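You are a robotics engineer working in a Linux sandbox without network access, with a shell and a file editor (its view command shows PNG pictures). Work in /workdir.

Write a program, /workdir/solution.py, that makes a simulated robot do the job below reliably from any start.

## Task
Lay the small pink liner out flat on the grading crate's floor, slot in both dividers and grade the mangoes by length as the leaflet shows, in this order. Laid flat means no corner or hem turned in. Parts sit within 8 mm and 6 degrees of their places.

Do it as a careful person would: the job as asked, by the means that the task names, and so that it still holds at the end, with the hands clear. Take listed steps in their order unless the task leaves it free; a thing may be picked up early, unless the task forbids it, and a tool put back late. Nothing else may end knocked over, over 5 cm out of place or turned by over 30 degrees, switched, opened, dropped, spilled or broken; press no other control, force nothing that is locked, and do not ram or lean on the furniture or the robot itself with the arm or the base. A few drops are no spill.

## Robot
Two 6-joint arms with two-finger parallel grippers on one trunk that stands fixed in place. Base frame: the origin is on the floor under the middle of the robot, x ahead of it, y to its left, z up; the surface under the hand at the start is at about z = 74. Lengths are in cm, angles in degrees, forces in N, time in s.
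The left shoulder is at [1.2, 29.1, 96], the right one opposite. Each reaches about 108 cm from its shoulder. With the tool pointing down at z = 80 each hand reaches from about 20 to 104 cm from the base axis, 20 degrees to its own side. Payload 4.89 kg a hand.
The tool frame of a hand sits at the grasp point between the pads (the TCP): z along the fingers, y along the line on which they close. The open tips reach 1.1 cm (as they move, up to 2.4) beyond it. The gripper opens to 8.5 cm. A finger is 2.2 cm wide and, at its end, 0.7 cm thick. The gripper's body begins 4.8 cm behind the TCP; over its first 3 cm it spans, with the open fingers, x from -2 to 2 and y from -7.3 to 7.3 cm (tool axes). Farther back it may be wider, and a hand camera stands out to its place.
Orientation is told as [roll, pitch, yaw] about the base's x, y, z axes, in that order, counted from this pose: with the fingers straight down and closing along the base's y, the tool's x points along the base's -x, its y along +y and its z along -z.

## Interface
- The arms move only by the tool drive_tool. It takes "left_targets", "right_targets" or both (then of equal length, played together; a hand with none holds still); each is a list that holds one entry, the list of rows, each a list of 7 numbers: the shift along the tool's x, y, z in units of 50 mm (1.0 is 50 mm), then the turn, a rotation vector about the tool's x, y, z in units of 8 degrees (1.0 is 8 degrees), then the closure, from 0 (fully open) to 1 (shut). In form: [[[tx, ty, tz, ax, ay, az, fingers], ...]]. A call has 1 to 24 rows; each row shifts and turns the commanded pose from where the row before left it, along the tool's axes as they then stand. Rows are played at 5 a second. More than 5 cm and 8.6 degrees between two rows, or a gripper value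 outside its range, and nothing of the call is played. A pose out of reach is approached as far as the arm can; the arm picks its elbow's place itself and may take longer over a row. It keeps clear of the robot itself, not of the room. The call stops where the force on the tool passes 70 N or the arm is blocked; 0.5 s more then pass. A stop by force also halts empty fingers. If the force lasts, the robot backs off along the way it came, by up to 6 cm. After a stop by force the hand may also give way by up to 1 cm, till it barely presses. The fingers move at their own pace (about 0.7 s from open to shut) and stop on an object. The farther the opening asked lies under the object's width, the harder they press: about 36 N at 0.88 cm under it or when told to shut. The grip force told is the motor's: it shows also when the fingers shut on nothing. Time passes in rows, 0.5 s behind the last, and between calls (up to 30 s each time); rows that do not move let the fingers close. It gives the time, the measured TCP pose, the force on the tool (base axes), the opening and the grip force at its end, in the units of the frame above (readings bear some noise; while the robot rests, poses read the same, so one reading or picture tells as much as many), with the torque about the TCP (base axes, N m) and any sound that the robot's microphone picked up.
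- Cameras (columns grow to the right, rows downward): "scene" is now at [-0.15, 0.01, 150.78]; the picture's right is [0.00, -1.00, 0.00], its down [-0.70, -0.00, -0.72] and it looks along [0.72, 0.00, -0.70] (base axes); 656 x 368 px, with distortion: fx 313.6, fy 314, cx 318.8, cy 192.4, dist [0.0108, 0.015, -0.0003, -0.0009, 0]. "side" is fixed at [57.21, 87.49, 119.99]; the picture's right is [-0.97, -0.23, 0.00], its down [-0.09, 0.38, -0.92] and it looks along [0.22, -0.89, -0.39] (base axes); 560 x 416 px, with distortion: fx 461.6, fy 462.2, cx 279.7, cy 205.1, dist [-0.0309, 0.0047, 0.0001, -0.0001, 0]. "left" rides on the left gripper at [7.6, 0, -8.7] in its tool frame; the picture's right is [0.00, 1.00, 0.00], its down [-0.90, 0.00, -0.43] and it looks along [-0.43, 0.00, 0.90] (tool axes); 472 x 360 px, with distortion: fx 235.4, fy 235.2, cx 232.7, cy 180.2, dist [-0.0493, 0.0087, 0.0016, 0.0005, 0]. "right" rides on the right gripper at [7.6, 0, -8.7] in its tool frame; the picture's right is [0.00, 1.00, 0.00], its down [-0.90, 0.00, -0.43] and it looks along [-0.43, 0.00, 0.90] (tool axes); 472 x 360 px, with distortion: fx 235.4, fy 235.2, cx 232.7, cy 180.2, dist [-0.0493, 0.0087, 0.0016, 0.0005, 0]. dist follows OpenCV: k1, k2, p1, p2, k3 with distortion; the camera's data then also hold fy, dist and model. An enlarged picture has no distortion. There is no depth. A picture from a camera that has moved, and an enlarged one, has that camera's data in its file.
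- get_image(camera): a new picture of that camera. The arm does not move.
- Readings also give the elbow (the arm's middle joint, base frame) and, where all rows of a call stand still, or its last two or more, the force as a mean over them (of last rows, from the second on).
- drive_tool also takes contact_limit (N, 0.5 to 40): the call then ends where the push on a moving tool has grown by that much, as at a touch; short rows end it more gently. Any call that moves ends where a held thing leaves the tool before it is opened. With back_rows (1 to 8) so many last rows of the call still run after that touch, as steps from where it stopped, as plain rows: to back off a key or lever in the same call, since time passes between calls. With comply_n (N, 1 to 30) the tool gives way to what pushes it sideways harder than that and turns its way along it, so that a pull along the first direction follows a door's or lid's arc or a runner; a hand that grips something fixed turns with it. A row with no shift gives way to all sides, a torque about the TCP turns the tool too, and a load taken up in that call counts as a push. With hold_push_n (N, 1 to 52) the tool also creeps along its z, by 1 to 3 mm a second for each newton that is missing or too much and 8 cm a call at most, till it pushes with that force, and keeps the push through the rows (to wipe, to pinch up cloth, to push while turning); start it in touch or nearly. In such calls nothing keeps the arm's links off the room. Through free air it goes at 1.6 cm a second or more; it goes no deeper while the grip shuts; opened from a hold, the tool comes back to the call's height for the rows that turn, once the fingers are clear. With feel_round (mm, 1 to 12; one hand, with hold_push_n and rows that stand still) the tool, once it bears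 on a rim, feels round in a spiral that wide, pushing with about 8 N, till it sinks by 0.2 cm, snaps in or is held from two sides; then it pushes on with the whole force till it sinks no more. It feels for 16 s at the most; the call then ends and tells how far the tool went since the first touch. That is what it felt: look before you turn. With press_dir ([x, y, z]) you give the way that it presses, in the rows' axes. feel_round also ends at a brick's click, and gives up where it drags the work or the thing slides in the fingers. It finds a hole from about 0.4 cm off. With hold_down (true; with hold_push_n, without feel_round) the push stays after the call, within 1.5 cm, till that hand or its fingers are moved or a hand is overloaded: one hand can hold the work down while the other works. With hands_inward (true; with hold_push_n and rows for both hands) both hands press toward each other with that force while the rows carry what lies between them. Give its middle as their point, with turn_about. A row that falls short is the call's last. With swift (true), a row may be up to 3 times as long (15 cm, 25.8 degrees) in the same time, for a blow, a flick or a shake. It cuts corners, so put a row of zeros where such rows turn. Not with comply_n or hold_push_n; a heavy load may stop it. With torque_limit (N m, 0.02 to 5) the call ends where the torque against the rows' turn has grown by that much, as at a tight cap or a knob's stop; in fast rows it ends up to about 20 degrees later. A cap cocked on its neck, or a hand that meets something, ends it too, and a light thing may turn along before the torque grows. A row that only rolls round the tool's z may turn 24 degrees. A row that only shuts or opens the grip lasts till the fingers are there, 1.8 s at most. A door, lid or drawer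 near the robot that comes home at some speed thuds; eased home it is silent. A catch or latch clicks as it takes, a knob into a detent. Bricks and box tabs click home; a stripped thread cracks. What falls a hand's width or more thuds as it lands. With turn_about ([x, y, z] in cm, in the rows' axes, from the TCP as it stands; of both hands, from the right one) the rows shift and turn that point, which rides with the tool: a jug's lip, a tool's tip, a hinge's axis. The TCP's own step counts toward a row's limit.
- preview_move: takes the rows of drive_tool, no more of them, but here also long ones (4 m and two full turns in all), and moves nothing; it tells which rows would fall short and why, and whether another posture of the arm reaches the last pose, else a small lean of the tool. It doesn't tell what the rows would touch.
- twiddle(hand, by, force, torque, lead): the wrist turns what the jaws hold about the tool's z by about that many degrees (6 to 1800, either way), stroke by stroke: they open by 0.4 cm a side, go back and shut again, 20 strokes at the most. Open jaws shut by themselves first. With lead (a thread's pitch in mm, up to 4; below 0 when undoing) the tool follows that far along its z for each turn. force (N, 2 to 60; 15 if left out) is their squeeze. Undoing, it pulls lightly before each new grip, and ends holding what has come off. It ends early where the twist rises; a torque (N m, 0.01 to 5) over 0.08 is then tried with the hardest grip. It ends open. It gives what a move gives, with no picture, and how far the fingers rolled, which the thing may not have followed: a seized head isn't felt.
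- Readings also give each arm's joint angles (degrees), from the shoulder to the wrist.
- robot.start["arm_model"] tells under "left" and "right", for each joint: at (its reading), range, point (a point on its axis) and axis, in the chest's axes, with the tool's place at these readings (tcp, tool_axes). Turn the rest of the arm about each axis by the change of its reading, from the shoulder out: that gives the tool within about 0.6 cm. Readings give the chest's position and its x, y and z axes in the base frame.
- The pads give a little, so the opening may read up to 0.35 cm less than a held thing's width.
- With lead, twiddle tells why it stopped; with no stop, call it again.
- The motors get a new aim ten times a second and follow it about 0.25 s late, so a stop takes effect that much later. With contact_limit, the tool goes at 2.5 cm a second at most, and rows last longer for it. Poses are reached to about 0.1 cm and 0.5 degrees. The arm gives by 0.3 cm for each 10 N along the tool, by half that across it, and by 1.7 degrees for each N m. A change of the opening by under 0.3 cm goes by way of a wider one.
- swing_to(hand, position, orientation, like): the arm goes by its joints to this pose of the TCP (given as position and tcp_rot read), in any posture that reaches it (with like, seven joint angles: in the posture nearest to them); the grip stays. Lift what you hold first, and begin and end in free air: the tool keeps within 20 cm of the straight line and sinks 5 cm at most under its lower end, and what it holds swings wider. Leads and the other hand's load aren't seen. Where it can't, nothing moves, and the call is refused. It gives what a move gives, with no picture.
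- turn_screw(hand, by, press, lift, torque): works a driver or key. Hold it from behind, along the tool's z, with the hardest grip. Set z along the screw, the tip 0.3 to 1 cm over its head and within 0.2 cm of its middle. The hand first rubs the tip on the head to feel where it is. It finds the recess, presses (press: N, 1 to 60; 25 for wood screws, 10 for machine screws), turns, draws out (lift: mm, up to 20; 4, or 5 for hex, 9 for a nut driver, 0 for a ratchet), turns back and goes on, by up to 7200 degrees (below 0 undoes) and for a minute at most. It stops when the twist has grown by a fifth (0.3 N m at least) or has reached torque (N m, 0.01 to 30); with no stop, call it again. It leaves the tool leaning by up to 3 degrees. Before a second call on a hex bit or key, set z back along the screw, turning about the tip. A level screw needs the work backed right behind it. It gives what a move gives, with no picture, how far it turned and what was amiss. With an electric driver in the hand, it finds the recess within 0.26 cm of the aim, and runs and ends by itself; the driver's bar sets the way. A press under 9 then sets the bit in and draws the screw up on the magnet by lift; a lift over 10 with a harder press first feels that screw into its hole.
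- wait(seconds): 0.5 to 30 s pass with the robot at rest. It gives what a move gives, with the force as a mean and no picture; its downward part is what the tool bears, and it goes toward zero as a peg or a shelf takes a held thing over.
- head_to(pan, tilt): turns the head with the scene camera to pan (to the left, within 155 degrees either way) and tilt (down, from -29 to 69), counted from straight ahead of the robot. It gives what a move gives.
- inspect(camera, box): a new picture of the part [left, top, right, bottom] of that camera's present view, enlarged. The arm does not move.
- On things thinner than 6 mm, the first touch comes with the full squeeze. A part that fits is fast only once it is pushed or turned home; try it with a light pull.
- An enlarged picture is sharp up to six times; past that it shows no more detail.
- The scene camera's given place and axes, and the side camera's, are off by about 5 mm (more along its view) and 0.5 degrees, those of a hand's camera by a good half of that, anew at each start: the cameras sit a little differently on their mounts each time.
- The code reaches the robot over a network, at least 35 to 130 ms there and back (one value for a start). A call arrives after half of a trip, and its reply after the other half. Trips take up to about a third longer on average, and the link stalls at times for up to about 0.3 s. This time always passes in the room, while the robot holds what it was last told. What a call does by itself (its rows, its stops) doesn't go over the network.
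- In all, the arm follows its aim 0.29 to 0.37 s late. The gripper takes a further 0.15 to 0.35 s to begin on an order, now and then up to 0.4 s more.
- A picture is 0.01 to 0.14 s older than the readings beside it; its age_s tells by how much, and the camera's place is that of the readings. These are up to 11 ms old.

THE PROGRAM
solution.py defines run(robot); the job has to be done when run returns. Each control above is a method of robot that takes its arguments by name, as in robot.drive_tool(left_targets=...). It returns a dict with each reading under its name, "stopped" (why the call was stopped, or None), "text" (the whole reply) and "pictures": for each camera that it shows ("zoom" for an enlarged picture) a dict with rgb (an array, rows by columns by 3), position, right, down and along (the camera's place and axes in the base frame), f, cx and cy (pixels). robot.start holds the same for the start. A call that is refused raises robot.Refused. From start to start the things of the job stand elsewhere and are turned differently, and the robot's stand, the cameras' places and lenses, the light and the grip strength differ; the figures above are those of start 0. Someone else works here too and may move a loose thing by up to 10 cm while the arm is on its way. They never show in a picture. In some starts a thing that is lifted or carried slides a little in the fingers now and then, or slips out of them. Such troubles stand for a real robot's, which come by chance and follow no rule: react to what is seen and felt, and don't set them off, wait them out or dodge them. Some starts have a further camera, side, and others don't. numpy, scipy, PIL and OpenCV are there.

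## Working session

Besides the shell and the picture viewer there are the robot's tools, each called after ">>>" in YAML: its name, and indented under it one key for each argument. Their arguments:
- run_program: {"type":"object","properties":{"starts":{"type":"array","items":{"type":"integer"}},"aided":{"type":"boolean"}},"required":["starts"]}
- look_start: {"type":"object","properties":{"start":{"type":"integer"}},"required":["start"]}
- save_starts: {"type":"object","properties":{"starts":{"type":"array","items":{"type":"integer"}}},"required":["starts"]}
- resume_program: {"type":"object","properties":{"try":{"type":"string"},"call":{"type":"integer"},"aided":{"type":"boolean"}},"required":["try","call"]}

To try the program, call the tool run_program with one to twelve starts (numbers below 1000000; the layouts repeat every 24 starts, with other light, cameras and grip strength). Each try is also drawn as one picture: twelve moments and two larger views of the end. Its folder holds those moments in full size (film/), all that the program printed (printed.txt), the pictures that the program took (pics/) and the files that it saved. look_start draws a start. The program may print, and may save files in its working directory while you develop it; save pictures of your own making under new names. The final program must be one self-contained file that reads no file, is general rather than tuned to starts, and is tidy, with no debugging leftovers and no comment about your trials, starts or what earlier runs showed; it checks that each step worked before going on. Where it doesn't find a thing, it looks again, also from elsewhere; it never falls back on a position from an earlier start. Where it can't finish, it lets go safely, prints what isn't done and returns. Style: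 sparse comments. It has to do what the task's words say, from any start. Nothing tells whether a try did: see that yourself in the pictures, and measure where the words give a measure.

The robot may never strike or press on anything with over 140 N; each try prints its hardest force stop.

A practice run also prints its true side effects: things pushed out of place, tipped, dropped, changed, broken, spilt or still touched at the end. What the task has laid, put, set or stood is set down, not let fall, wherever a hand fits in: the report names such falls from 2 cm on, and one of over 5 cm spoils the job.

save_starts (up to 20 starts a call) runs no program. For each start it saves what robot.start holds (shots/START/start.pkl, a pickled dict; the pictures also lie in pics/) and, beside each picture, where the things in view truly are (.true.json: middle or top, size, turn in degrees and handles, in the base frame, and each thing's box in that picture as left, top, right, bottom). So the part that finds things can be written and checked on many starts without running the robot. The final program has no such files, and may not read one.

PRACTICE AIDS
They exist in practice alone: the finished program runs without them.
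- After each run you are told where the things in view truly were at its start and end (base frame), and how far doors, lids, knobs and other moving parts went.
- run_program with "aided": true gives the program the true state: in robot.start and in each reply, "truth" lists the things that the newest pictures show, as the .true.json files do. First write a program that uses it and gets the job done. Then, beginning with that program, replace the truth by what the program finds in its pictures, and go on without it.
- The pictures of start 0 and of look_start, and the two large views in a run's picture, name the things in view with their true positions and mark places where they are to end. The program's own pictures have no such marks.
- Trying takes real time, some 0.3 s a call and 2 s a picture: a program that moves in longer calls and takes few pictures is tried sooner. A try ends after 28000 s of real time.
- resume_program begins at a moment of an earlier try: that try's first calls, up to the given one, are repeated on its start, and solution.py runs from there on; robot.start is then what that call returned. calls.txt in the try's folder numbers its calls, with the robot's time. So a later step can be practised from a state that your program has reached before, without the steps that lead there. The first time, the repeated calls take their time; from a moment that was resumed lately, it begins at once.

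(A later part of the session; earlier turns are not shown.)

```bash
cd /workdir; cat dev/q1.py
```

```text
"""Line the grading crate, slot in its two dividers and grade nine mangoes by length.

Lengths are in cm, angles in degrees; poses are 4x4 matrices in the base frame.
The crate's own x runs from the bay of the long mangoes to that of the short ones.
"""
from dataclasses import dataclass, field
from itertools import chain, product

import cv2
import numpy as np
from scipy.optimize import least_squares
from scipy.spatial.transform import Rotation

TABLE, FLOOR, RIM = 74.0, 74.8, 85.0
LINER = (33.0, 21.0)
DIVIDER = (23.6, 0.4, 9.4)
SLOTS = (-3.85, 7.9)
IN_HOLDER, SEATED = 79.1, 79.55
ROWS = (-7.5, 7.7, 0.1)

FULL_OPENING = 8.54
DIVIDER_OPENING = 2.4
SPAN = 80.6
CLEAR = RIM + 7.0
CAMERA = np.array([7.6, 0.0, -8.7])
DOWN = np.diag([-1.0, 1.0, -1.0])
UP = np.array([0.0, 0.0, 1.0])
SHOULDER = {'left': np.array([6.0, 42.0, 96.0]), 'right': np.array([6.0, -42.0, 96.0])}
REST = {'left': (56.0, 48.0, 105.0), 'right': (52.0, -50.0, 105.0)}
OTHER = {'left': 'right', 'right': 'left'}


@dataclass(frozen=True)
class Grade:
    name: str
    length: float
    width: float
    height: float
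    middle: float  # height of its middle as it lies
    nod: float     # how far its stem end dips as it lies
    heel: float    # tilt to set it down with, so that it does not rock over
    pinch: float   # opening that holds it without a bruise
    bay: float


GRADES = (Grade('long', 12.2, 5.8, 5.3, middle=2.5, nod=0, heel=-1.5, pinch=5.06, bay=-10.85),
          Grade('medium', 10.2, 5.3, 4.9, middle=2.3, nod=0, heel=-4, pinch=4.61, bay=2.0),
          Grade('short', 8.3, 4.8, 4.5, middle=2.1, nod=7, heel=3, pinch=4.18, bay=12.9))


@dataclass(eq=False)
class Mango:
    grade: Grade
    pose: np.ndarray
    side: int = 1


class Trouble(Exception):
    """A step cannot be finished."""


# ---------------------------------------------------------------- geometry

def turned(axes, angles):
    return Rotation.from_euler(axes, angles, degrees=True).as_matrix()


def frame(position=(0, 0, 0), rotation=np.eye(3)):
    pose = np.eye(4)
    pose[:3, :3], pose[:3, 3] = rotation, position
    return pose


def level(x=0.0, y=0.0, z=0.0, yaw=0.0):
    return frame((x, y, z), turned('z', yaw))


def tool(position, roll=0.0, pitch=0.0, yaw=0.0):
    return frame(position, turned('xyz', (roll, pitch, yaw)) @ DOWN)


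def shifted(pose, by):
    return frame(pose[:3, 3] + by, pose[:3, :3])


def at_height(pose, z):
    return shifted(pose, (z - pose[2, 3]) * UP)


def place(pose, points):
    return np.asarray(points) @ pose[:3, :3].T + pose[:3, 3]


def local(pose, points):
    return (np.asarray(points) - pose[:3, 3]) @ pose[:3, :3]


def wrap(angle, period=360.0):
    return (angle + period / 2) % period - period / 2


def yaw_of(pose):
    return np.degrees(np.arctan2(pose[1, 0], pose[0, 0]))


def facing(pose, yaw):
    """The pose, turned half round if that brings it nearer to the yaw."""
    return pose if abs(wrap(yaw_of(pose) - yaw)) <= 90 else pose @ level(yaw=180)


def apart(a, b):
    return np.hypot(*(a[:2, 3] - b[:2, 3]))


def agree(a, b, shift, turn):
    return apart(a, b) < shift and abs(wrap(yaw_of(a) - yaw_of(b))) < turn


def unit(v):
    return v / np.linalg.norm(v, axis=-1, keepdims=True)


def box(length, width, height=0.0):
    return np.array(list(product((-0.5, 0.5), repeat=3))) * (length, width, height)


# ---------------------------------------------------------------- reach

def arm_state(hand, poses):
    """Shoulder-to-wrist distance, heading of the arm and angle of the last joint."""
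    axis = poses[..., :3, 2]
    wrist = poses[..., :3, 3] - 24.21 * axis - SHOULDER[hand]
    offset = np.arcsin(np.minimum(1.0, 13.35 / np.hypot(wrist[..., 0], wrist[..., 1])))
    heading = np.arctan2(wrist[..., 1], wrist[..., 0]) + np.sign(SHOULDER[hand][1]) * offset
    cos, sin = np.cos(heading), np.sin(heading)
    link = unit(np.cross(axis, np.stack([-sin, cos, 0 * sin], -1)))
    joint = wrist - 10.0 * link
    span = np.hypot(joint[..., 0] * cos + joint[..., 1] * sin, joint[..., 2])
    last = np.arctan2(-(poses[..., :3, 1] * link).sum(-1), -(poses[..., :3, 0] * link).sum(-1))
    return span, np.degrees(heading), np.degrees(last)


def reachable(hand, poses):
    span, _, last = arm_state(hand, poses)
    across = -np.sign(SHOULDER[hand][1]) * poses[..., 1, 3]
    return (span < SPAN) & (np.abs(last) < 170) & (across < 27)


def homeward(hand, point):
    return unit((SHOULDER[hand] - point) * (1, 1, 0))


def raised(hand, pose):
    """The pose at travelling height, drawn in toward the shoulder if it is out of reach there."""
    pose = at_height(pose, max(pose[2, 3], CLEAR))
    return shifted(pose, 1.1 * max(0.0, arm_state(hand, pose)[0] - SPAN) * homeward(hand, pose[:3, 3]))


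def leaning(position, lean, twist):
    """Tool pose turned about the vertical and then leant over by a horizontal rotation vector."""
    return frame(position, Rotation.from_rotvec((*lean, 0), degrees=True).as_matrix() @ turned('z', twist) @ DOWN)


def unwound(hand, pose):
    """Position, lean and twist of a tool pose, the twist within the wrist's own range."""
    lean = np.cross(pose[:3, 2], UP)[:2]
    lean = lean * np.degrees(np.arccos(min(1.0, -pose[2, 2]))) / max(np.linalg.norm(lean), 1e-9)
    twist = yaw_of(DOWN @ leaning((0, 0, 0), lean, 0)[:3, :3].T @ pose[:3, :3] @ DOWN)
    _, heading, last = arm_state(hand, pose)
    return np.r_[pose[:3, 3], lean, heading + last + wrap(twist - heading - last)]


def view_pose(hand, target, distance, yaws, back, least_lean=0):
    """A reachable pose that aims the hand's camera at the target, leaning back no more than it must."""
    for lean, yaw in product(range(least_lean, 70, 3), yaws):
        tipped = Rotation.from_rotvec(lean * np.cross(UP, back), degrees=True).as_matrix()
        rotation = tipped @ turned('yz', (12, yaw)) @ DOWN
        pose = frame(target + distance * tipped @ UP - rotation @ CAMERA, rotation)
        pose = at_height(pose, max(pose[2, 3], CLEAR - 1))
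        if reachable(hand, pose):
            return pose
    return None


# ---------------------------------------------------------------- clearance

def fingertip(opening):
    """How far the fingers reach beyond the tool point."""
    return np.sqrt(5.75 ** 2 - (opening / 2 - 0.57) ** 2) - 3.3


def finger_outline(opening):
    """Half depth, y and z along the outside of a finger, from its tip to its knuckle."""
    pad, tip, shut = opening / 2, fingertip(opening), 1 - opening / FULL_OPENING
    finger = [(1.1, pad + out, tip - up) for out, up in ((0, 0), (0.75, 0), (1.0, 1), (1.3, 2))]
    finger += [(1.5, pad + 2.1, tip - 3.5)]
    joint, knuckle = (1.9, pad + 3.15, tip - 4.8), (1.9, 6.8 - 0.7 * shut ** 2, 2.4 * shut - 9.2)
    return np.vstack([finger, np.linspace(joint, knuckle, 4)])


def hand_points(opening):
    points = [(k * half, side * y, z) for half, y, z in finger_outline(opening)
              for k in (-1, 0, 1) for side in (-1, 1)]
    points += [(3.75 * np.cos(a), 3.75 * np.sin(a), z)
               for a in np.linspace(0, 2 * np.pi, 16, endpoint=False) for z in (-7, -10)]
    points += list(product((-5.9, -4.8, 6.3, 7.4, 8.5, 9.5), (-1.4, 1.4), (-8.4,)))
    points += list(product((-5.9, 9.5), (-1.4, 1.4), (-10, -12)))
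    return np.array(points)


def rounded_distance(x, y, half_x, half_y, radius):
    dx, dy = np.abs(x) - half_x + radius, np.abs(y) - half_y + radius
    return np.hypot(np.maximum(dx, 0), np.maximum(dy, 0)) + np.minimum(np.maximum(dx, dy), 0) - radius


def crate_distance(crate, points):
    x, y, z = np.moveaxis(local(crate, points), -1, 0)
    flare = 0.07 * (np.minimum(z, RIM) - RIM)
    inside = rounded_distance(x, y, 18.4 + flare, 12.7 + flare, 2.9)
    outside = rounded_distance(x, y, 20.2, 14.5, 4.4)
    side, above = np.maximum(-inside, outside), z - RIM
    wall = np.hypot(np.maximum(side, 0), np.maximum(above, 0)) + np.minimum(np.maximum(side, above), 0)
    return np.minimum(wall, np.maximum(outside, z - FLOOR))


def divider_distance(pose, points):
    d = np.abs(local(pose, points)) - np.array(DIVIDER) / 2 - (0, 0.25, 0)
    return np.linalg.norm(np.maximum(d, 0), axis=-1) + np.minimum(d.max(-1), 0)


def mango_distance(mango, points):
    grade = mango.grade
    x, y, z = np.moveaxis(local(mango.pose, points), -1, 0)
    x = np.maximum(np.abs(x) - (grade.length - grade.width) / 2, 0)
    return np.sqrt(x ** 2 + y ** 2 + z ** 2) - grade.width / 2


@dataclass
class Scene:
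    """What is known to stand on the table."""
    crate: np.ndarray = None
    slotted: list = field(default_factory=list)
    spare: list = field(default_factory=list)
    mangoes: list = field(default_factory=list)
    spots: list = field(default_factory=list)

    def slot(self, x):
        return self.crate @ level(x, 0, SEATED, 90)

    def berth(self, grade, row):
        return self.crate @ level(grade.bay, row, FLOOR + grade.middle)

    def in_crate(self, pose):
        x, y, _ = local(self.crate, pose[:3, 3])
        return abs(x) < 20.2 and abs(y) < 14.5

    def bay_of(self, pose):
        """The grade whose bay the pose lies in, or None."""
        return GRADES[np.searchsorted(SLOTS, local(self.crate, pose[:3, 3])[0])] if self.in_crate(pose) else None

    def of(self, grade):
        return [mango for mango in self.mangoes if mango.grade is grade]

    def move_crate(self, pose):
        for mango in self.mangoes:
            if self.in_crate(mango.pose):
                mango.pose = pose @ np.linalg.inv(self.crate) @ mango.pose
        self.crate = pose

    def around(self, pose, without=None):
        """The part of the scene that a hand at the pose could touch."""
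        return Scene(self.crate, [x for x in self.slotted if apart(self.slot(x), pose) < 29],
                     [divider for divider in self.spare if apart(divider, pose) < 29],
                     [mango for mango in self.mangoes if mango is not without and apart(mango.pose, pose) < 19])

    def distance(self, points):
        found = [points[..., 2] - TABLE, crate_distance(self.crate, points)]
        found += [divider_distance(pose, points) for pose in chain(map(self.slot, self.slotted), self.spare)]
        found += [mango_distance(mango, points) for mango in self.mangoes]
        return np.min(found, axis=0)


def way_out(poses):
    """Upward direction that keeps the open pads sliding in their own plane."""
    across = poses[..., :3, 1]
    return unit(UP - across[..., 2:] * across)


def clearances(hand, poses, opening, scene, top):
    """Least gap around the open hand at each pose and on its way up to the top; -1 where out of reach."""
    above = poses.copy()
    above[:, 2, 3] = top
    gaps = np.where(reachable(hand, poses) & reachable(hand, above), np.inf, -1.0)
    shape, outward = hand_points(opening), way_out(poses)
    for lift, along in ((0, UP), (2, outward), (4.5, outward), (2.5, UP), (5, UP)):
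        live = gaps > -0.3
        if live.any():
            origins = (poses[:, :3, 3] + lift * along)[live]
            points = shape @ poses[live, :3, :3].transpose(0, 2, 1) + origins[:, None]
            gaps[live] = np.minimum(gaps[live], scene.distance(points).min(1))
    return gaps


# ---------------------------------------------------------------- planning

@dataclass
class Hop:
    """One pick and place; the grasp is the tool's pose in the carried thing's frame."""
    value: float
    hand: str
    grasp: np.ndarray
    goal: np.ndarray


def best_of(options):
    return max(options, key=lambda hop: hop.value)


def best_hop(hand, grasps, costs, gaps, source, goal):
    wrist = np.abs(arm_state(hand, source @ grasps)[2]) + np.abs(arm_state(hand, goal @ grasps)[2])
    values = np.minimum(gaps, 0.5) + 4 * np.minimum(gaps - 0.25, 0) - 0.75 - costs - 0.0003 * wrist
    values[gaps <= -0.3] = -np.inf
    return Hop(values.max(), hand, grasps[values.argmax()], goal)


def divider_hop(scene, hand, source, slot):
    options = list(product((0, 180), range(-25, 26, 5), range(-4, 5)))
    grasps = np.array([frame((along, 0, DIVIDER[2] / 2 - 0.4), turned('yz', (pitch, flip)) @ DOWN)
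                       for flip, pitch, along in options])
    costs = np.array([0.006 * abs(pitch) + 0.04 * abs(along) for _, pitch, along in options])
    taking, *putting = [clearances(hand, pose @ grasps, DIVIDER_OPENING, scene, CLEAR + 4.5)
                        for pose in (source, scene.slot(slot), scene.slot(slot) @ level(yaw=180))]
    return best_of(best_hop(hand, grasps, costs, np.minimum(taking, gaps), source, scene.slot(slot) @ level(yaw=turn))
                   for gaps, turn in zip(putting, (0, 180)))


class MangoPlanner:
    """Finds how to bring a mango to its row, by way of the bay's middle or a free spot if need be."""

    def __init__(self, scene, mango, setbacks=0):
        self.scene, self.mango, self.known = scene, mango, {}
        options = [option for option in product((0, 180), range(-24, 25, 4), range(-54, 55, 6), (1.4, 1.0, 0.6))
                   if abs(option[1]) + abs(option[2]) < 64]
        flip, roll, pitch, depth = np.transpose(options)
        self.grasps = np.tile(np.eye(4), (len(options), 1, 1))
        self.grasps[:, :3, :3] = turned('yxz', np.c_[pitch, roll, flip]) @ DOWN
        self.grasps[:, :3, 3] = (depth - fingertip(mango.grade.width - 0.3))[:, None] * self.grasps[:, :3, 2]
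        self.costs = 0.004 * (np.abs(roll) + np.abs(pitch)) + 0.15 * (1.4 - depth) ** 2
        self.costs += 0.2 * setbacks * np.random.default_rng(setbacks).random(len(options))

    def opening(self, pose):
        return self.mango.grade.width + (0.5 if self.scene.in_crate(pose) else 0.9)

    def landing(self, pose):
        return pose @ frame(rotation=turned('xy', self.mango.grade.heel * np.array([0.8, 0.6])))

    def gaps(self, hand, pose):
        key = hand, pose.tobytes()
            top = CLEAR if self.scene.in_crate(pose) else RIM
            self.known[key] = clearances(hand, pose @ self.grasps, self.opening(pose),
                                         self.scene.around(pose, self.mango), top)

    def first_hop(self, *goals):
        """The first of the hops through these poses, valued for them all."""
        hops = []
        for source, goal in zip((self.mango.pose, *goals), goals):
            gaps = {hand: np.minimum(self.gaps(hand, source), self.gaps(hand, self.landing(goal))) for hand in SHOULDER}
            hops.append(best_of(best_hop(hand, self.grasps, self.costs + 0.05 * (hand == 'left'), gaps[hand], source, goal)
                                for hand in SHOULDER))
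        hops[0].value = sum(hop.value for hop in hops)
        return hops[0]

    def room(self, pose):
        grade = self.mango.grade
        spine = np.outer(np.linspace(-0.5, 0.5, 5), (grade.length - grade.width, 0, 0))
        others = self.scene.around(pose, self.mango)
        return others.distance(place(at_height(pose, FLOOR + 4), spine)).min() - grade.width / 2

    def free_spots(self):
        for turn in (0, 60, -60, 120, -120):
            poses = [level(*spot, TABLE + self.mango.grade.middle, yaw_of(self.mango.pose) + turn)
                     for spot in self.scene.spots]
            yield from (pose for pose in sorted(poses, key=self.room)[-2:] if self.room(pose) > 0.6)

    def plan(self, row):
        """The next hop toward a row, or out of the way if there is no row."""
        hops = [Hop(-np.inf, 'right', None, None)]
        if row is None:
            hop = best_of(hops + [self.first_hop(spot) for spot in self.free_spots()])
            hop.value -= 2
            return hop
        goal, stage = (self.scene.berth(self.mango.grade, y) for y in (row, 0.55 * row))
        ways = [(goal,), (stage, goal)] if abs(row) > 1 and apart(self.mango.pose, stage) > 1.5 else [(goal,)]
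        ways = [way for way in ways if min(map(self.room, way)) > 0]
        hops += [self.first_hop(*way) for way in ways]
        if best_of(hops).value < -0.9:
            hops += [self.first_hop(spot, *way) for spot, way in product(self.free_spots(), ways)]
        return best_of(hops)


def next_moves(scene, grade):
    """(mango, row) pairs to choose from for this grade's bay; none when it is filled."""
    inside = [mango for mango in scene.of(grade) if scene.in_crate(mango.pose)]
    outside = [mango for mango in scene.of(grade) if mango not in inside]
    shift, turn = (0.45, 3.5) if outside else (0.55, 4.0)
    sitting = {mango: row for mango, row in product(inside, ROWS)
               if agree(mango.pose, scene.berth(grade, row), shift, turn)}
    rows = [row for row in ROWS if row not in sitting.values()]
    # The side rows go first, while the hand has room to lean over the middle.
    rows = [row for row in rows if abs(row) > 1] or rows
    moves = list(product([mango for mango in inside if mango not in sitting] or outside, rows))
    return moves and moves + [(mango, None) for mango in inside if abs(sitting.get(mango, 0)) < 1]


# ---------------------------------------------------------------- arms

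class Arms:
    def __init__(self, robot):
        self.robot, self.state = robot, robot.start
        self.asked = {hand: min(self.width(hand), FULL_OPENING) for hand in SHOULDER}

    def pose(self, hand):
        return tool(self.state[hand + '_position'], *self.state[hand + '_tcp_rot'])

    def width(self, hand):
        return self.state[hand + '_gripper_width']

    def squeeze(self, hand):
        return self.state[hand + '_gripper_force']

    def holds(self, hand):
        return self.squeeze(hand) > 1.5 and self.width(hand) > 0.08

    def miss(self, hand, goal):
        return np.linalg.norm(self.pose(hand)[:3, 3] - goal[:3, 3])

    def stations(self, hand, way, step, turn):
        here, opening, stations = self.pose(hand), self.asked[hand], []
        for leg in way:
            goal, wanted, least = (*leg, 1)[:3] if isinstance(leg, tuple) else (leg, None, 1)
            goal = here if goal is None else goal
            opening = opening if wanted is None else wanted
            start, end = unwound(hand, here), unwound(hand, goal)
            count = max(least, np.linalg.norm((end - start)[:3]) / step, np.linalg.norm((end - start)[3:]) / turn)
            stations += [(leaning(v[:3], v[3:5], v[5]), opening)
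                         for v in np.linspace(start, end, int(np.ceil(count)) + 1)[1:]]
            here = goal
        return stations

    def move(self, hand, *way, step=4.0, turn=6.5, **limits):
        """Follow poses or (pose, opening[, least rows]), where None keeps; True unless the arm was stopped."""
        stations = self.stations(hand, way, step, turn)
        for first in range(0, len(stations), 24):
            here, rows = self.pose(hand), []
            for pose, opening in stations[first:first + 24]:
                change = np.linalg.inv(here) @ pose
                shift, spin = change[:3, 3], Rotation.from_matrix(change[:3, :3]).as_rotvec(degrees=True)
                if np.linalg.norm(shift) > 4.99 or np.linalg.norm(spin) > 8.5:
                    return False
                rows.append([float(v) for v in (*shift / 5, *spin / 8, np.clip(1 - opening / FULL_OPENING, 0, 1))])
                here = pose
            self.state = self.robot.drive_tool(**{hand + '_targets': [rows]}, **limits)
            self.asked[hand] = opening
            if self.state['stopped']:
                return False
        return True

    def travel(self, hand, goal, opening=None, step=4.0):
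        """Go up, across and down to a pose; True if it was reached."""
        here = self.pose(hand)
        way = [raised(hand, here)] if here[2, 3] < CLEAR - 1.5 else []
        if not self.move(hand, *way, (raised(hand, goal), opening), (goal, None, 2), step=step):
            return False
        if self.miss(hand, goal) > 0.3:
            self.move(hand, (goal, None, 2))
        return self.miss(hand, goal) < 1.0

    def touch(self, hand, goal, force, step=0.5):
        """Move toward a pose till something is felt; gives the way that is left."""
        self.move(hand, goal, step=step, contact_limit=force)
        return self.miss(hand, goal)

    def grip(self, hand, opening):
        self.move(hand, (None, opening, 2))

    def grip_softly(self, hand, pinch):
        """Close on a tender thing just enough to carry it; False if nothing is there."""
        for under in (0, 0.45, 0.9):
            self.grip(hand, pinch - under)
            if self.squeeze(hand) > 3.5:
                break
        return self.holds(hand)

    def back_out(self, hand, by=5.0):
        here = self.pose(hand)
        self.move(hand, shifted(here, by * way_out(here)), step=1.5)

    def rest(self, hand):
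        if self.miss(hand, tool(REST[hand])) > 1.0:
            self.travel(hand, tool(REST[hand]))

    def make_room(self, hand):
        """Take the other arm away, unless it is well out on its own side."""
        if -45 < self.pose(OTHER[hand])[1, 3] < 28:
            self.rest(OTHER[hand])

    def let_go(self, hand):
        """Lower whatever the hand holds till it bears, and open."""
        if self.holds(hand):
            self.touch(hand, at_height(self.pose(hand), TABLE + 2.5), 3)
            self.grip(hand, min(self.width(hand) + 1.5, FULL_OPENING))
            self.back_out(hand)
```

```bash
cd /workdir; cat dev/q3.py
```

```text
# ---------------------------------------------------------------- the job

def crosswise(crate):
    """Hand yaws that lay the crate's length across the picture."""
    yaw = wrap(yaw_of(crate) + 90, 180)
    return (yaw,) if abs(yaw) < 60 else (yaw, yaw + 180)


class Job:
    def __init__(self, robot):
        self.arms = Arms(robot)
        self.eyes = Eyes(robot, self.arms)
        self.scene = Scene()

    # ---- the crate

    def locate_crate(self, hand, guesses=()):
        """A view from above the crate, and the crate's pose in it."""
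        for guess in chain(guesses, self.eyes.sightings(CRATE_PATCH)):
            for distance in (43, 46):
                view = self.eyes.look(hand, place(at_height(guess, FLOOR), (0, 0, 0)), distance, crosswise(guess))
                found = see_crate(view, at_height(guess, 0))
                if found is not None and agree(found, guess, 3, 10):
                    return view, found
                guess = guess if found is None else found
        raise Trouble('the crate cannot be found')

    def orient_crate(self, views, crate):
        return max((crate, crate @ level(yaw=180)), key=lambda pose: sum(rib_contrast(view, pose) for view in views))

    def measure_crate(self):
        """Find the empty crate, and set the hand cameras right by the holes in its floor."""
        for distance in (30, 34, 37):
            view, crate = self.locate_crate('right')
            middle, views = place(crate, FLOOR * UP), [('right', view)]
            for hand, yaw, farther in (('right', 75, 0), ('right', -60, 0), ('left', -75, 0), ('left', 0, 6)):
                views.append((hand, self.eyes.look(hand, middle, distance + farther, (yaw,))))
            result = calibrate(views, crate)
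            if result:
                crate, self.eyes.mounts = result
                self.scene.crate = self.orient_crate([view for _, view in views], crate)
                return
        raise Trouble("the crate's floor cannot be measured")

    def follow_crate(self, found):
        if not agree(found, self.scene.crate, 0.3, 0.7):
            self.scene.move_crate(facing(found, yaw_of(self.scene.crate)))

    def check_crate(self, hand='right'):
        view, found = self.locate_crate(hand, [self.scene.crate])
        self.follow_crate(found)
        return view

    # ---- the liner

    def find_liner(self, guesses=()):
        """A view of the liner lying flat on the table, and its pose there."""
        for guess in chain(guesses, self.eyes.sightings(LINER_PATCH)):
            for nearer in (9, 12):
                view = self.eyes.look('left', guess[:3, 3] - (nearer, 0, 0), 29 + nearer)
                sheet = see_flat_liner(view, guess)
                if sheet is not None:
                    return view, facing(sheet, 0)
        raise Trouble('the liner is not found lying flat')

    def slide(self, hand, sheet, goal):
        """Press on the middle of the sheet with both fingertips and slide it to the goal."""
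        arms, yaw = self.arms, wrap(yaw_of(sheet), 90)
        on_sheet = tool(sheet[:3, 3], yaw=yaw)
        if not arms.travel(hand, shifted(on_sheet, 10 * UP), FULL_OPENING):
            return
        there = fit(self.eyes.view(hand), LINER_SHAPE, sheet, 2.5)
        if there.support < 0.2 or apart(there.pose, sheet) > 1.5:
            return
        if arms.touch(hand, on_sheet, 2) < 2:
            end = tool((*goal[:2, 3], arms.pose(hand)[2, 3]), yaw=yaw + wrap(yaw_of(goal) - yaw_of(sheet)))
            arms.move(hand, (None, None, 2), (end, None, 4), (None, None, 2), step=1.0, turn=3, hold_push_n=3)
        arms.back_out(hand, 4)

    def scoop(self, sheet):
        """Take the hem that overhangs the table between the pads and lift the sheet; True if it hangs there."""
        arms, hem = self.arms, sheet @ level(-LINER[0] / 2)

        def jaws(x, z, tilt=47):
            return hem @ tool((x, 0, z), -tilt, 0, 90)

        closing = [(jaws(4 - 2.3 * k, 1 + 1.6 * k), 7 * (1 - k)) for k in np.linspace(0.1, 1, 10)]
        if (arms.travel('left', jaws(2, 14, 20), 7.0) and arms.move('left', jaws(0.2, 6), jaws(0.2, 1))
                and arms.move('left', jaws(4, 1), step=1.0) and arms.move('left', *closing, (None, 0, 3))
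                and arms.holds('left') and arms.move('left', jaws(4, 12), jaws(10, 24, 40), jaws(16, 44, 35), step=2.0)):
            return arms.holds('left')
        arms.grip('left', 7.0)
        arms.move('left', shifted(arms.pose('left'), (-5, 0, 3)), step=2.0)
        return False

    def pick_up_liner(self):
        edge, known = None, []
        for _ in range(7):
            view, sheet = self.find_liner(known)
            known = [sheet]
            edge = see_table_edge(view, sheet) if edge is None else edge
            if edge is None:
                known = [sheet @ level(-4)]
                continue
            overhanging = edge @ level(LINER[0] / 2 - 6.0, local(edge, sheet[:3, 3])[1])
            if not agree(sheet, overhanging, 1.0, 5):
                self.slide('left', sheet, overhanging)
                known = [overhanging @ level(3)]
            elif self.scoop(sheet):
                return
        raise Trouble('the liner cannot be picked up')

    def spread_liner(self):
        """Land the hanging sheet's free end at the crate's far end and lay it down backward."""
        arms = self.arms
        lane = facing(at_height(self.scene.crate, FLOOR), -45)

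        def over(x, z, tilt, y=0.0):
            return lane @ tool((x, y, z), -tilt, 0, 90)

        arms.make_room('left')
        if arms.move('left', over(-9, 43, 37, -1), (None, None, 3), step=2.0, turn=4):
            arms.move('left', over(-4, 35.5, 37, -1), over(0, 30.5, 37, -1), over(-8, 28, 40, -1),
                      over(-14, 24, 44, -0.5), over(-15.5, 19, 50), over(-11.8, 12.8, 55), step=1.2)
        arms.move('left', (over(-11.8, 12.8, 48), 2.5, 3), (over(-11.8, 12.8, 30), 6.0, 4),
                  (over(-12.2, 13, 0), FULL_OPENING), (None, None, 2), over(-12.2, 18, 0), step=1.0, turn=4)

    def centre_liner(self):
        for shift, turn in ((0.3, 1.0), (0.4, 1.5), (0.5, 2.0), (0.6, 3.0)):
            view = self.check_crate()
            goal = at_height(self.scene.crate, FLOOR)
            sheet = see_flat_liner(view, goal)
            if sheet is not None and agree(sheet, goal, shift, turn):
                return True
            if sheet is not None:
                self.slide('right', sheet, goal)
        return False

    def lay_liner(self):
        self.measure_crate()
        self.pick_up_liner()
        self.check_crate()
        self.spread_liner()
        if not self.centre_liner():
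            raise Trouble('the liner does not lie flat in the crate')

    # ---- the dividers

    def find_spare_dividers(self):
        scene = self.scene
        wanted = len(SLOTS) - len(scene.slotted)
        for guess in chain(scene.spare[:1], self.eyes.sightings(HOLDER_PATCH, scene.crate)):
            for aside in (4, -7, 7):
                found = see_spare_dividers(self.eyes.look('left', guess[:3, 3] + (0, aside, 0), 34), scene)
                if len(found) >= wanted:
                    scene.spare = sorted(found[:wanted], key=lambda pose: apart(pose, scene.crate))
                    return
        raise Trouble('a divider cannot be found standing')

    def see_grasp(self, hand, grasp):
        """How the divider really sits in the hand, as the other hand's camera shows it."""
        expected = self.arms.pose(hand) @ np.linalg.inv(grasp)
        guesses = [expected @ level(x, 0, z) for x, z in product((0, -3, 3), (0, -2))]
        for distance, slant in ((32, 0.6), (36, 1.0), (28, 0.8)):
            view = self.eyes.look_sideways(OTHER[hand], expected[:3, 3], distance, slant)
            rough = best_fit(view, DIVIDER_FACE, guesses, reach=2.0, free=(0, 2, 4))
            found = fit(view, DIVIDER_FACE + DIVIDER_WINDOWS, rough.pose, 0.7, free=(0, 2, 4))
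            if found.support > 0.4:
                return np.linalg.inv(found.pose) @ self.arms.pose(hand)
        return grasp

    def take_divider(self, source, hop):
        arms, hand, taking = self.arms, hop.hand, source @ hop.grasp
        arms.make_room(hand)
        if not arms.travel(hand, shifted(taking, 5 * UP), DIVIDER_OPENING):
            return False
        if arms.touch(hand, taking, 5, step=1.0) < 0.6:
            arms.grip(hand, 0)
            if arms.holds(hand) and arms.move(hand, at_height(source, CLEAR) @ hop.grasp, step=1.5):
                return True
            arms.grip(hand, DIVIDER_OPENING)
        arms.back_out(hand)
        return False

    def insert_divider(self, hop, slot):
        """Lower the held divider into its slot and let go just above its seat: pressing would shift the liner."""
        arms, hand, grasp = self.arms, hop.hand, hop.grasp
        for tries_left in reversed(range(4)):
            goal = facing(self.scene.slot(slot), yaw_of(hop.goal))
            above = at_height(goal, CLEAR)
            shown = facing(level(*above[:3, 3]), yaw_of(arms.pose(hand) @ np.linalg.inv(grasp)))
            arms.travel(hand, (above if abs(wrap(yaw_of(above), 180)) < 30 else shown) @ grasp, step=3)
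            if not arms.holds(hand):
                break
            grasp = self.see_grasp(hand, grasp)
            arms.travel(hand, above @ grasp, step=3)
            if arms.touch(hand, shifted(goal, 0.25 * UP) @ grasp, 4) < 0.4 or not arms.holds(hand) or not tries_left:
                break
            arms.move(hand, at_height(arms.pose(hand), (above @ grasp)[2, 3] + 2), step=1.5)
            self.check_crate(OTHER[hand])
            arms.make_room(hand)
        arms.grip(hand, DIVIDER_OPENING)
        arms.back_out(hand, 8)

    def slot_dividers(self):
        scene = self.scene
        far, near = sorted(SLOTS, key=lambda x: -apart(scene.slot(x), level(*SHOULDER['left'])))
        for _ in range(7):
            view = self.check_crate()
            scene.slotted = [x for x in SLOTS if slot_filled(view, scene.slot(x))]
            if len(scene.slotted) == len(SLOTS):
                scene.spare = []
                return
            if near in scene.slotted:
                source, slot, scene.slotted = scene.slot(near), far, []
                hop = divider_hop(scene, 'right', source, slot)
            else:
                self.find_spare_dividers()
                source, slot = scene.spare.pop(0), far
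                hop = divider_hop(scene, 'left', source, slot)
                # Where the far slot is beyond the left arm, the right one takes the divider on from the near slot.
                if far in scene.slotted or hop.value < -1.7:
                    slot, hop = near, divider_hop(scene, 'left', source, near)
            if not np.isfinite(hop.value):
                raise Trouble('a divider or its slot is out of reach')
            if self.take_divider(source, hop):
                self.insert_divider(hop, slot)
        raise Trouble('a divider does not go into its slot')

    # ---- the mangoes

    def note_mangoes(self, view, bay=None):
        scene = self.scene
        seen = see_mangoes(view, scene, bay)
        unseen = [mango for mango in scene.mangoes
                  if scene.bay_of(mango.pose) is not bay or not plain_to_see(view, mango, scene)]
        scene.mangoes = seen + [mango for mango in unseen if all(apart(mango.pose, other.pose) > 3.5 for other in seen)]

    def look_into_bay(self, grade):
        scene, yaw = self.scene, yaw_of(self.scene.crate)
        view = self.eyes.look('right', scene.berth(grade, 0)[:3, 3], 28, (yaw, yaw + 180))
        rim = fit(view, CRATE_SHAPE, scene.crate, 1.0)
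        if rim.support < 0.25 or not agree(rim.pose, scene.crate, 0.5, 1.2):
            self.check_crate()
            yaw = yaw_of(scene.crate)
            view = self.eyes.look('right', scene.berth(grade, 0)[:3, 3], 28, (yaw, yaw + 180))
        self.note_mangoes(view, grade)

    def look_at(self, pose, distance=28):
        if self.scene.in_crate(pose):
            self.look_into_bay(self.scene.bay_of(pose))
        else:
            hand, target = 'right' if pose[1, 3] < 15 else 'left', at_height(pose, FLOOR + 2)[:3, 3]
            self.note_mangoes(self.eyes.look(hand, target, distance, (0, 150, -150)))

    def find_mangoes(self, likely=()):
        """Look at the likely places, then wherever something netted shows, till all mangoes are known."""
        scene = self.scene
        guesses = chain(likely, self.eyes.sightings(MANGO_PATCH, scene.crate), (scene.berth(grade, 0) for grade in GRADES))
        while any(len(scene.of(grade)) < len(ROWS) for grade in GRADES):
            guess = next(guesses, None)
            if guess is None:
                raise Trouble('a mango cannot be found')
            misgraded = any(len(scene.of(grade)) > len(ROWS) for grade in GRADES)
            if misgraded or scene.in_crate(guess) or all(apart(guess, mango.pose) > 4 for mango in scene.mangoes):
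                self.look_at(guess, 32)

    def take_mango(self, mango, hop, opening):
        arms, hand, taking = self.arms, hop.hand, mango.pose @ hop.grasp
        arms.make_room(hand)
        if not arms.travel(hand, shifted(taking, 9 * way_out(taking)), opening):
            return False
        there = fit(self.eyes.view(hand), mango_shape(mango.grade, mango.side), mango.pose)
        if there.support < 0.2 or not agree(there.pose, mango.pose, 0.9, 12):
            return False
        if arms.touch(hand, taking, 4, step=1.0) < 0.5 and arms.grip_softly(hand, mango.grade.pinch):
            return True
        self.release(hand, opening)
        return False

    def release(self, hand, opening):
        self.arms.grip(hand, opening)
        self.arms.back_out(hand)

    def set_down(self, hand, putting):
        """Carry the held mango to a tool pose; False if it is lost or meets something on the way down."""
        arms, here = self.arms, self.arms.pose(hand)
        if apart(here, putting) < 5 and abs(here[2, 3] - putting[2, 3]) < 1 and here[:3, 0] @ putting[:3, 0] > 0.95:
            there = arms.move(hand, shifted(here, UP), shifted(putting, UP), step=1.0)
        else:
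            there = arms.move(hand, shifted(here, 3 * UP), step=1.5) and arms.travel(hand, raised(hand, putting), step=3)
        return there and arms.holds(hand) and arms.touch(hand, shifted(putting, -0.1 * UP), 5) < 1.2

    def carry_mango(self, mango, hop, planner):
        """True if the mango was let go at the hop's goal; if that is blocked, it is put back."""
        arms, hand, source = self.arms, hop.hand, mango.pose
        if not self.take_mango(mango, hop, planner.opening(source)):
            return False
        for goal, landing in ((hop.goal, planner.landing(hop.goal)), (source, source)):
            if arms.holds(hand) and self.set_down(hand, landing @ hop.grasp):
                self.release(hand, planner.opening(goal))
                mango.pose = goal
                return goal is hop.goal
        arms.let_go(hand)
        return False

    def fill_bay(self, grade):
        scene, setbacks = self.scene, 0
        for _ in range(16):
            moves = next_moves(scene, grade)
            if not moves:
                return
            mango, row = max(moves, key=lambda move: MangoPlanner(scene, move[0], setbacks).plan(move[1]).value)
            likely = [mango.pose]
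            if not scene.in_crate(mango.pose):
                self.look_at(mango.pose)
                mango = next((other for other in scene.of(grade) if apart(other.pose, mango.pose) < 2), None)
            if mango:
                planner = MangoPlanner(scene, mango, setbacks)
                hop = planner.plan(row)
                if not np.isfinite(hop.value):
                    raise Trouble(f'a {grade.name} mango cannot be gripped or brought to its place')
                setbacks = 0 if self.carry_mango(mango, hop, planner) else setbacks + 1
                likely.insert(0, self.arms.pose(hop.hand))
                if setbacks:
                    self.check_crate()
                self.look_at(mango.pose)
            self.find_mangoes(likely)
        raise Trouble(f'the {grade.name} mangoes do not come to lie in their places')

    def grade_mangoes(self):
        scene = self.scene
        self.find_mangoes()
        between = {tuple((a.pose[:2, 3] + b.pose[:2, 3]) / 2) for a, b in product(scene.mangoes, repeat=2)}
        scene.spots = [spot for spot in sorted(between) if reachable('right', tool((*spot, CLEAR)))]
        for grade in GRADES:
            self.fill_bay(grade)
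        for grade in GRADES:
            self.look_into_bay(grade)
            self.find_mangoes()
            self.fill_bay(grade)


def run(robot):
    job = Job(robot)
    steps = [('laying the liner', job.lay_liner), ('slotting in the dividers', job.slot_dividers),
             ('grading the mangoes', job.grade_mangoes)]
    try:
        while steps:
            steps[0][1]()
            steps.pop(0)
    except (Trouble, robot.Refused) as trouble:
        print(f'Not done: {", ".join(name for name, _ in steps)} ({trouble}).')
    for hand in SHOULDER:
        job.arms.let_go(hand)
    for hand in SHOULDER:
        job.arms.rest(hand)
```

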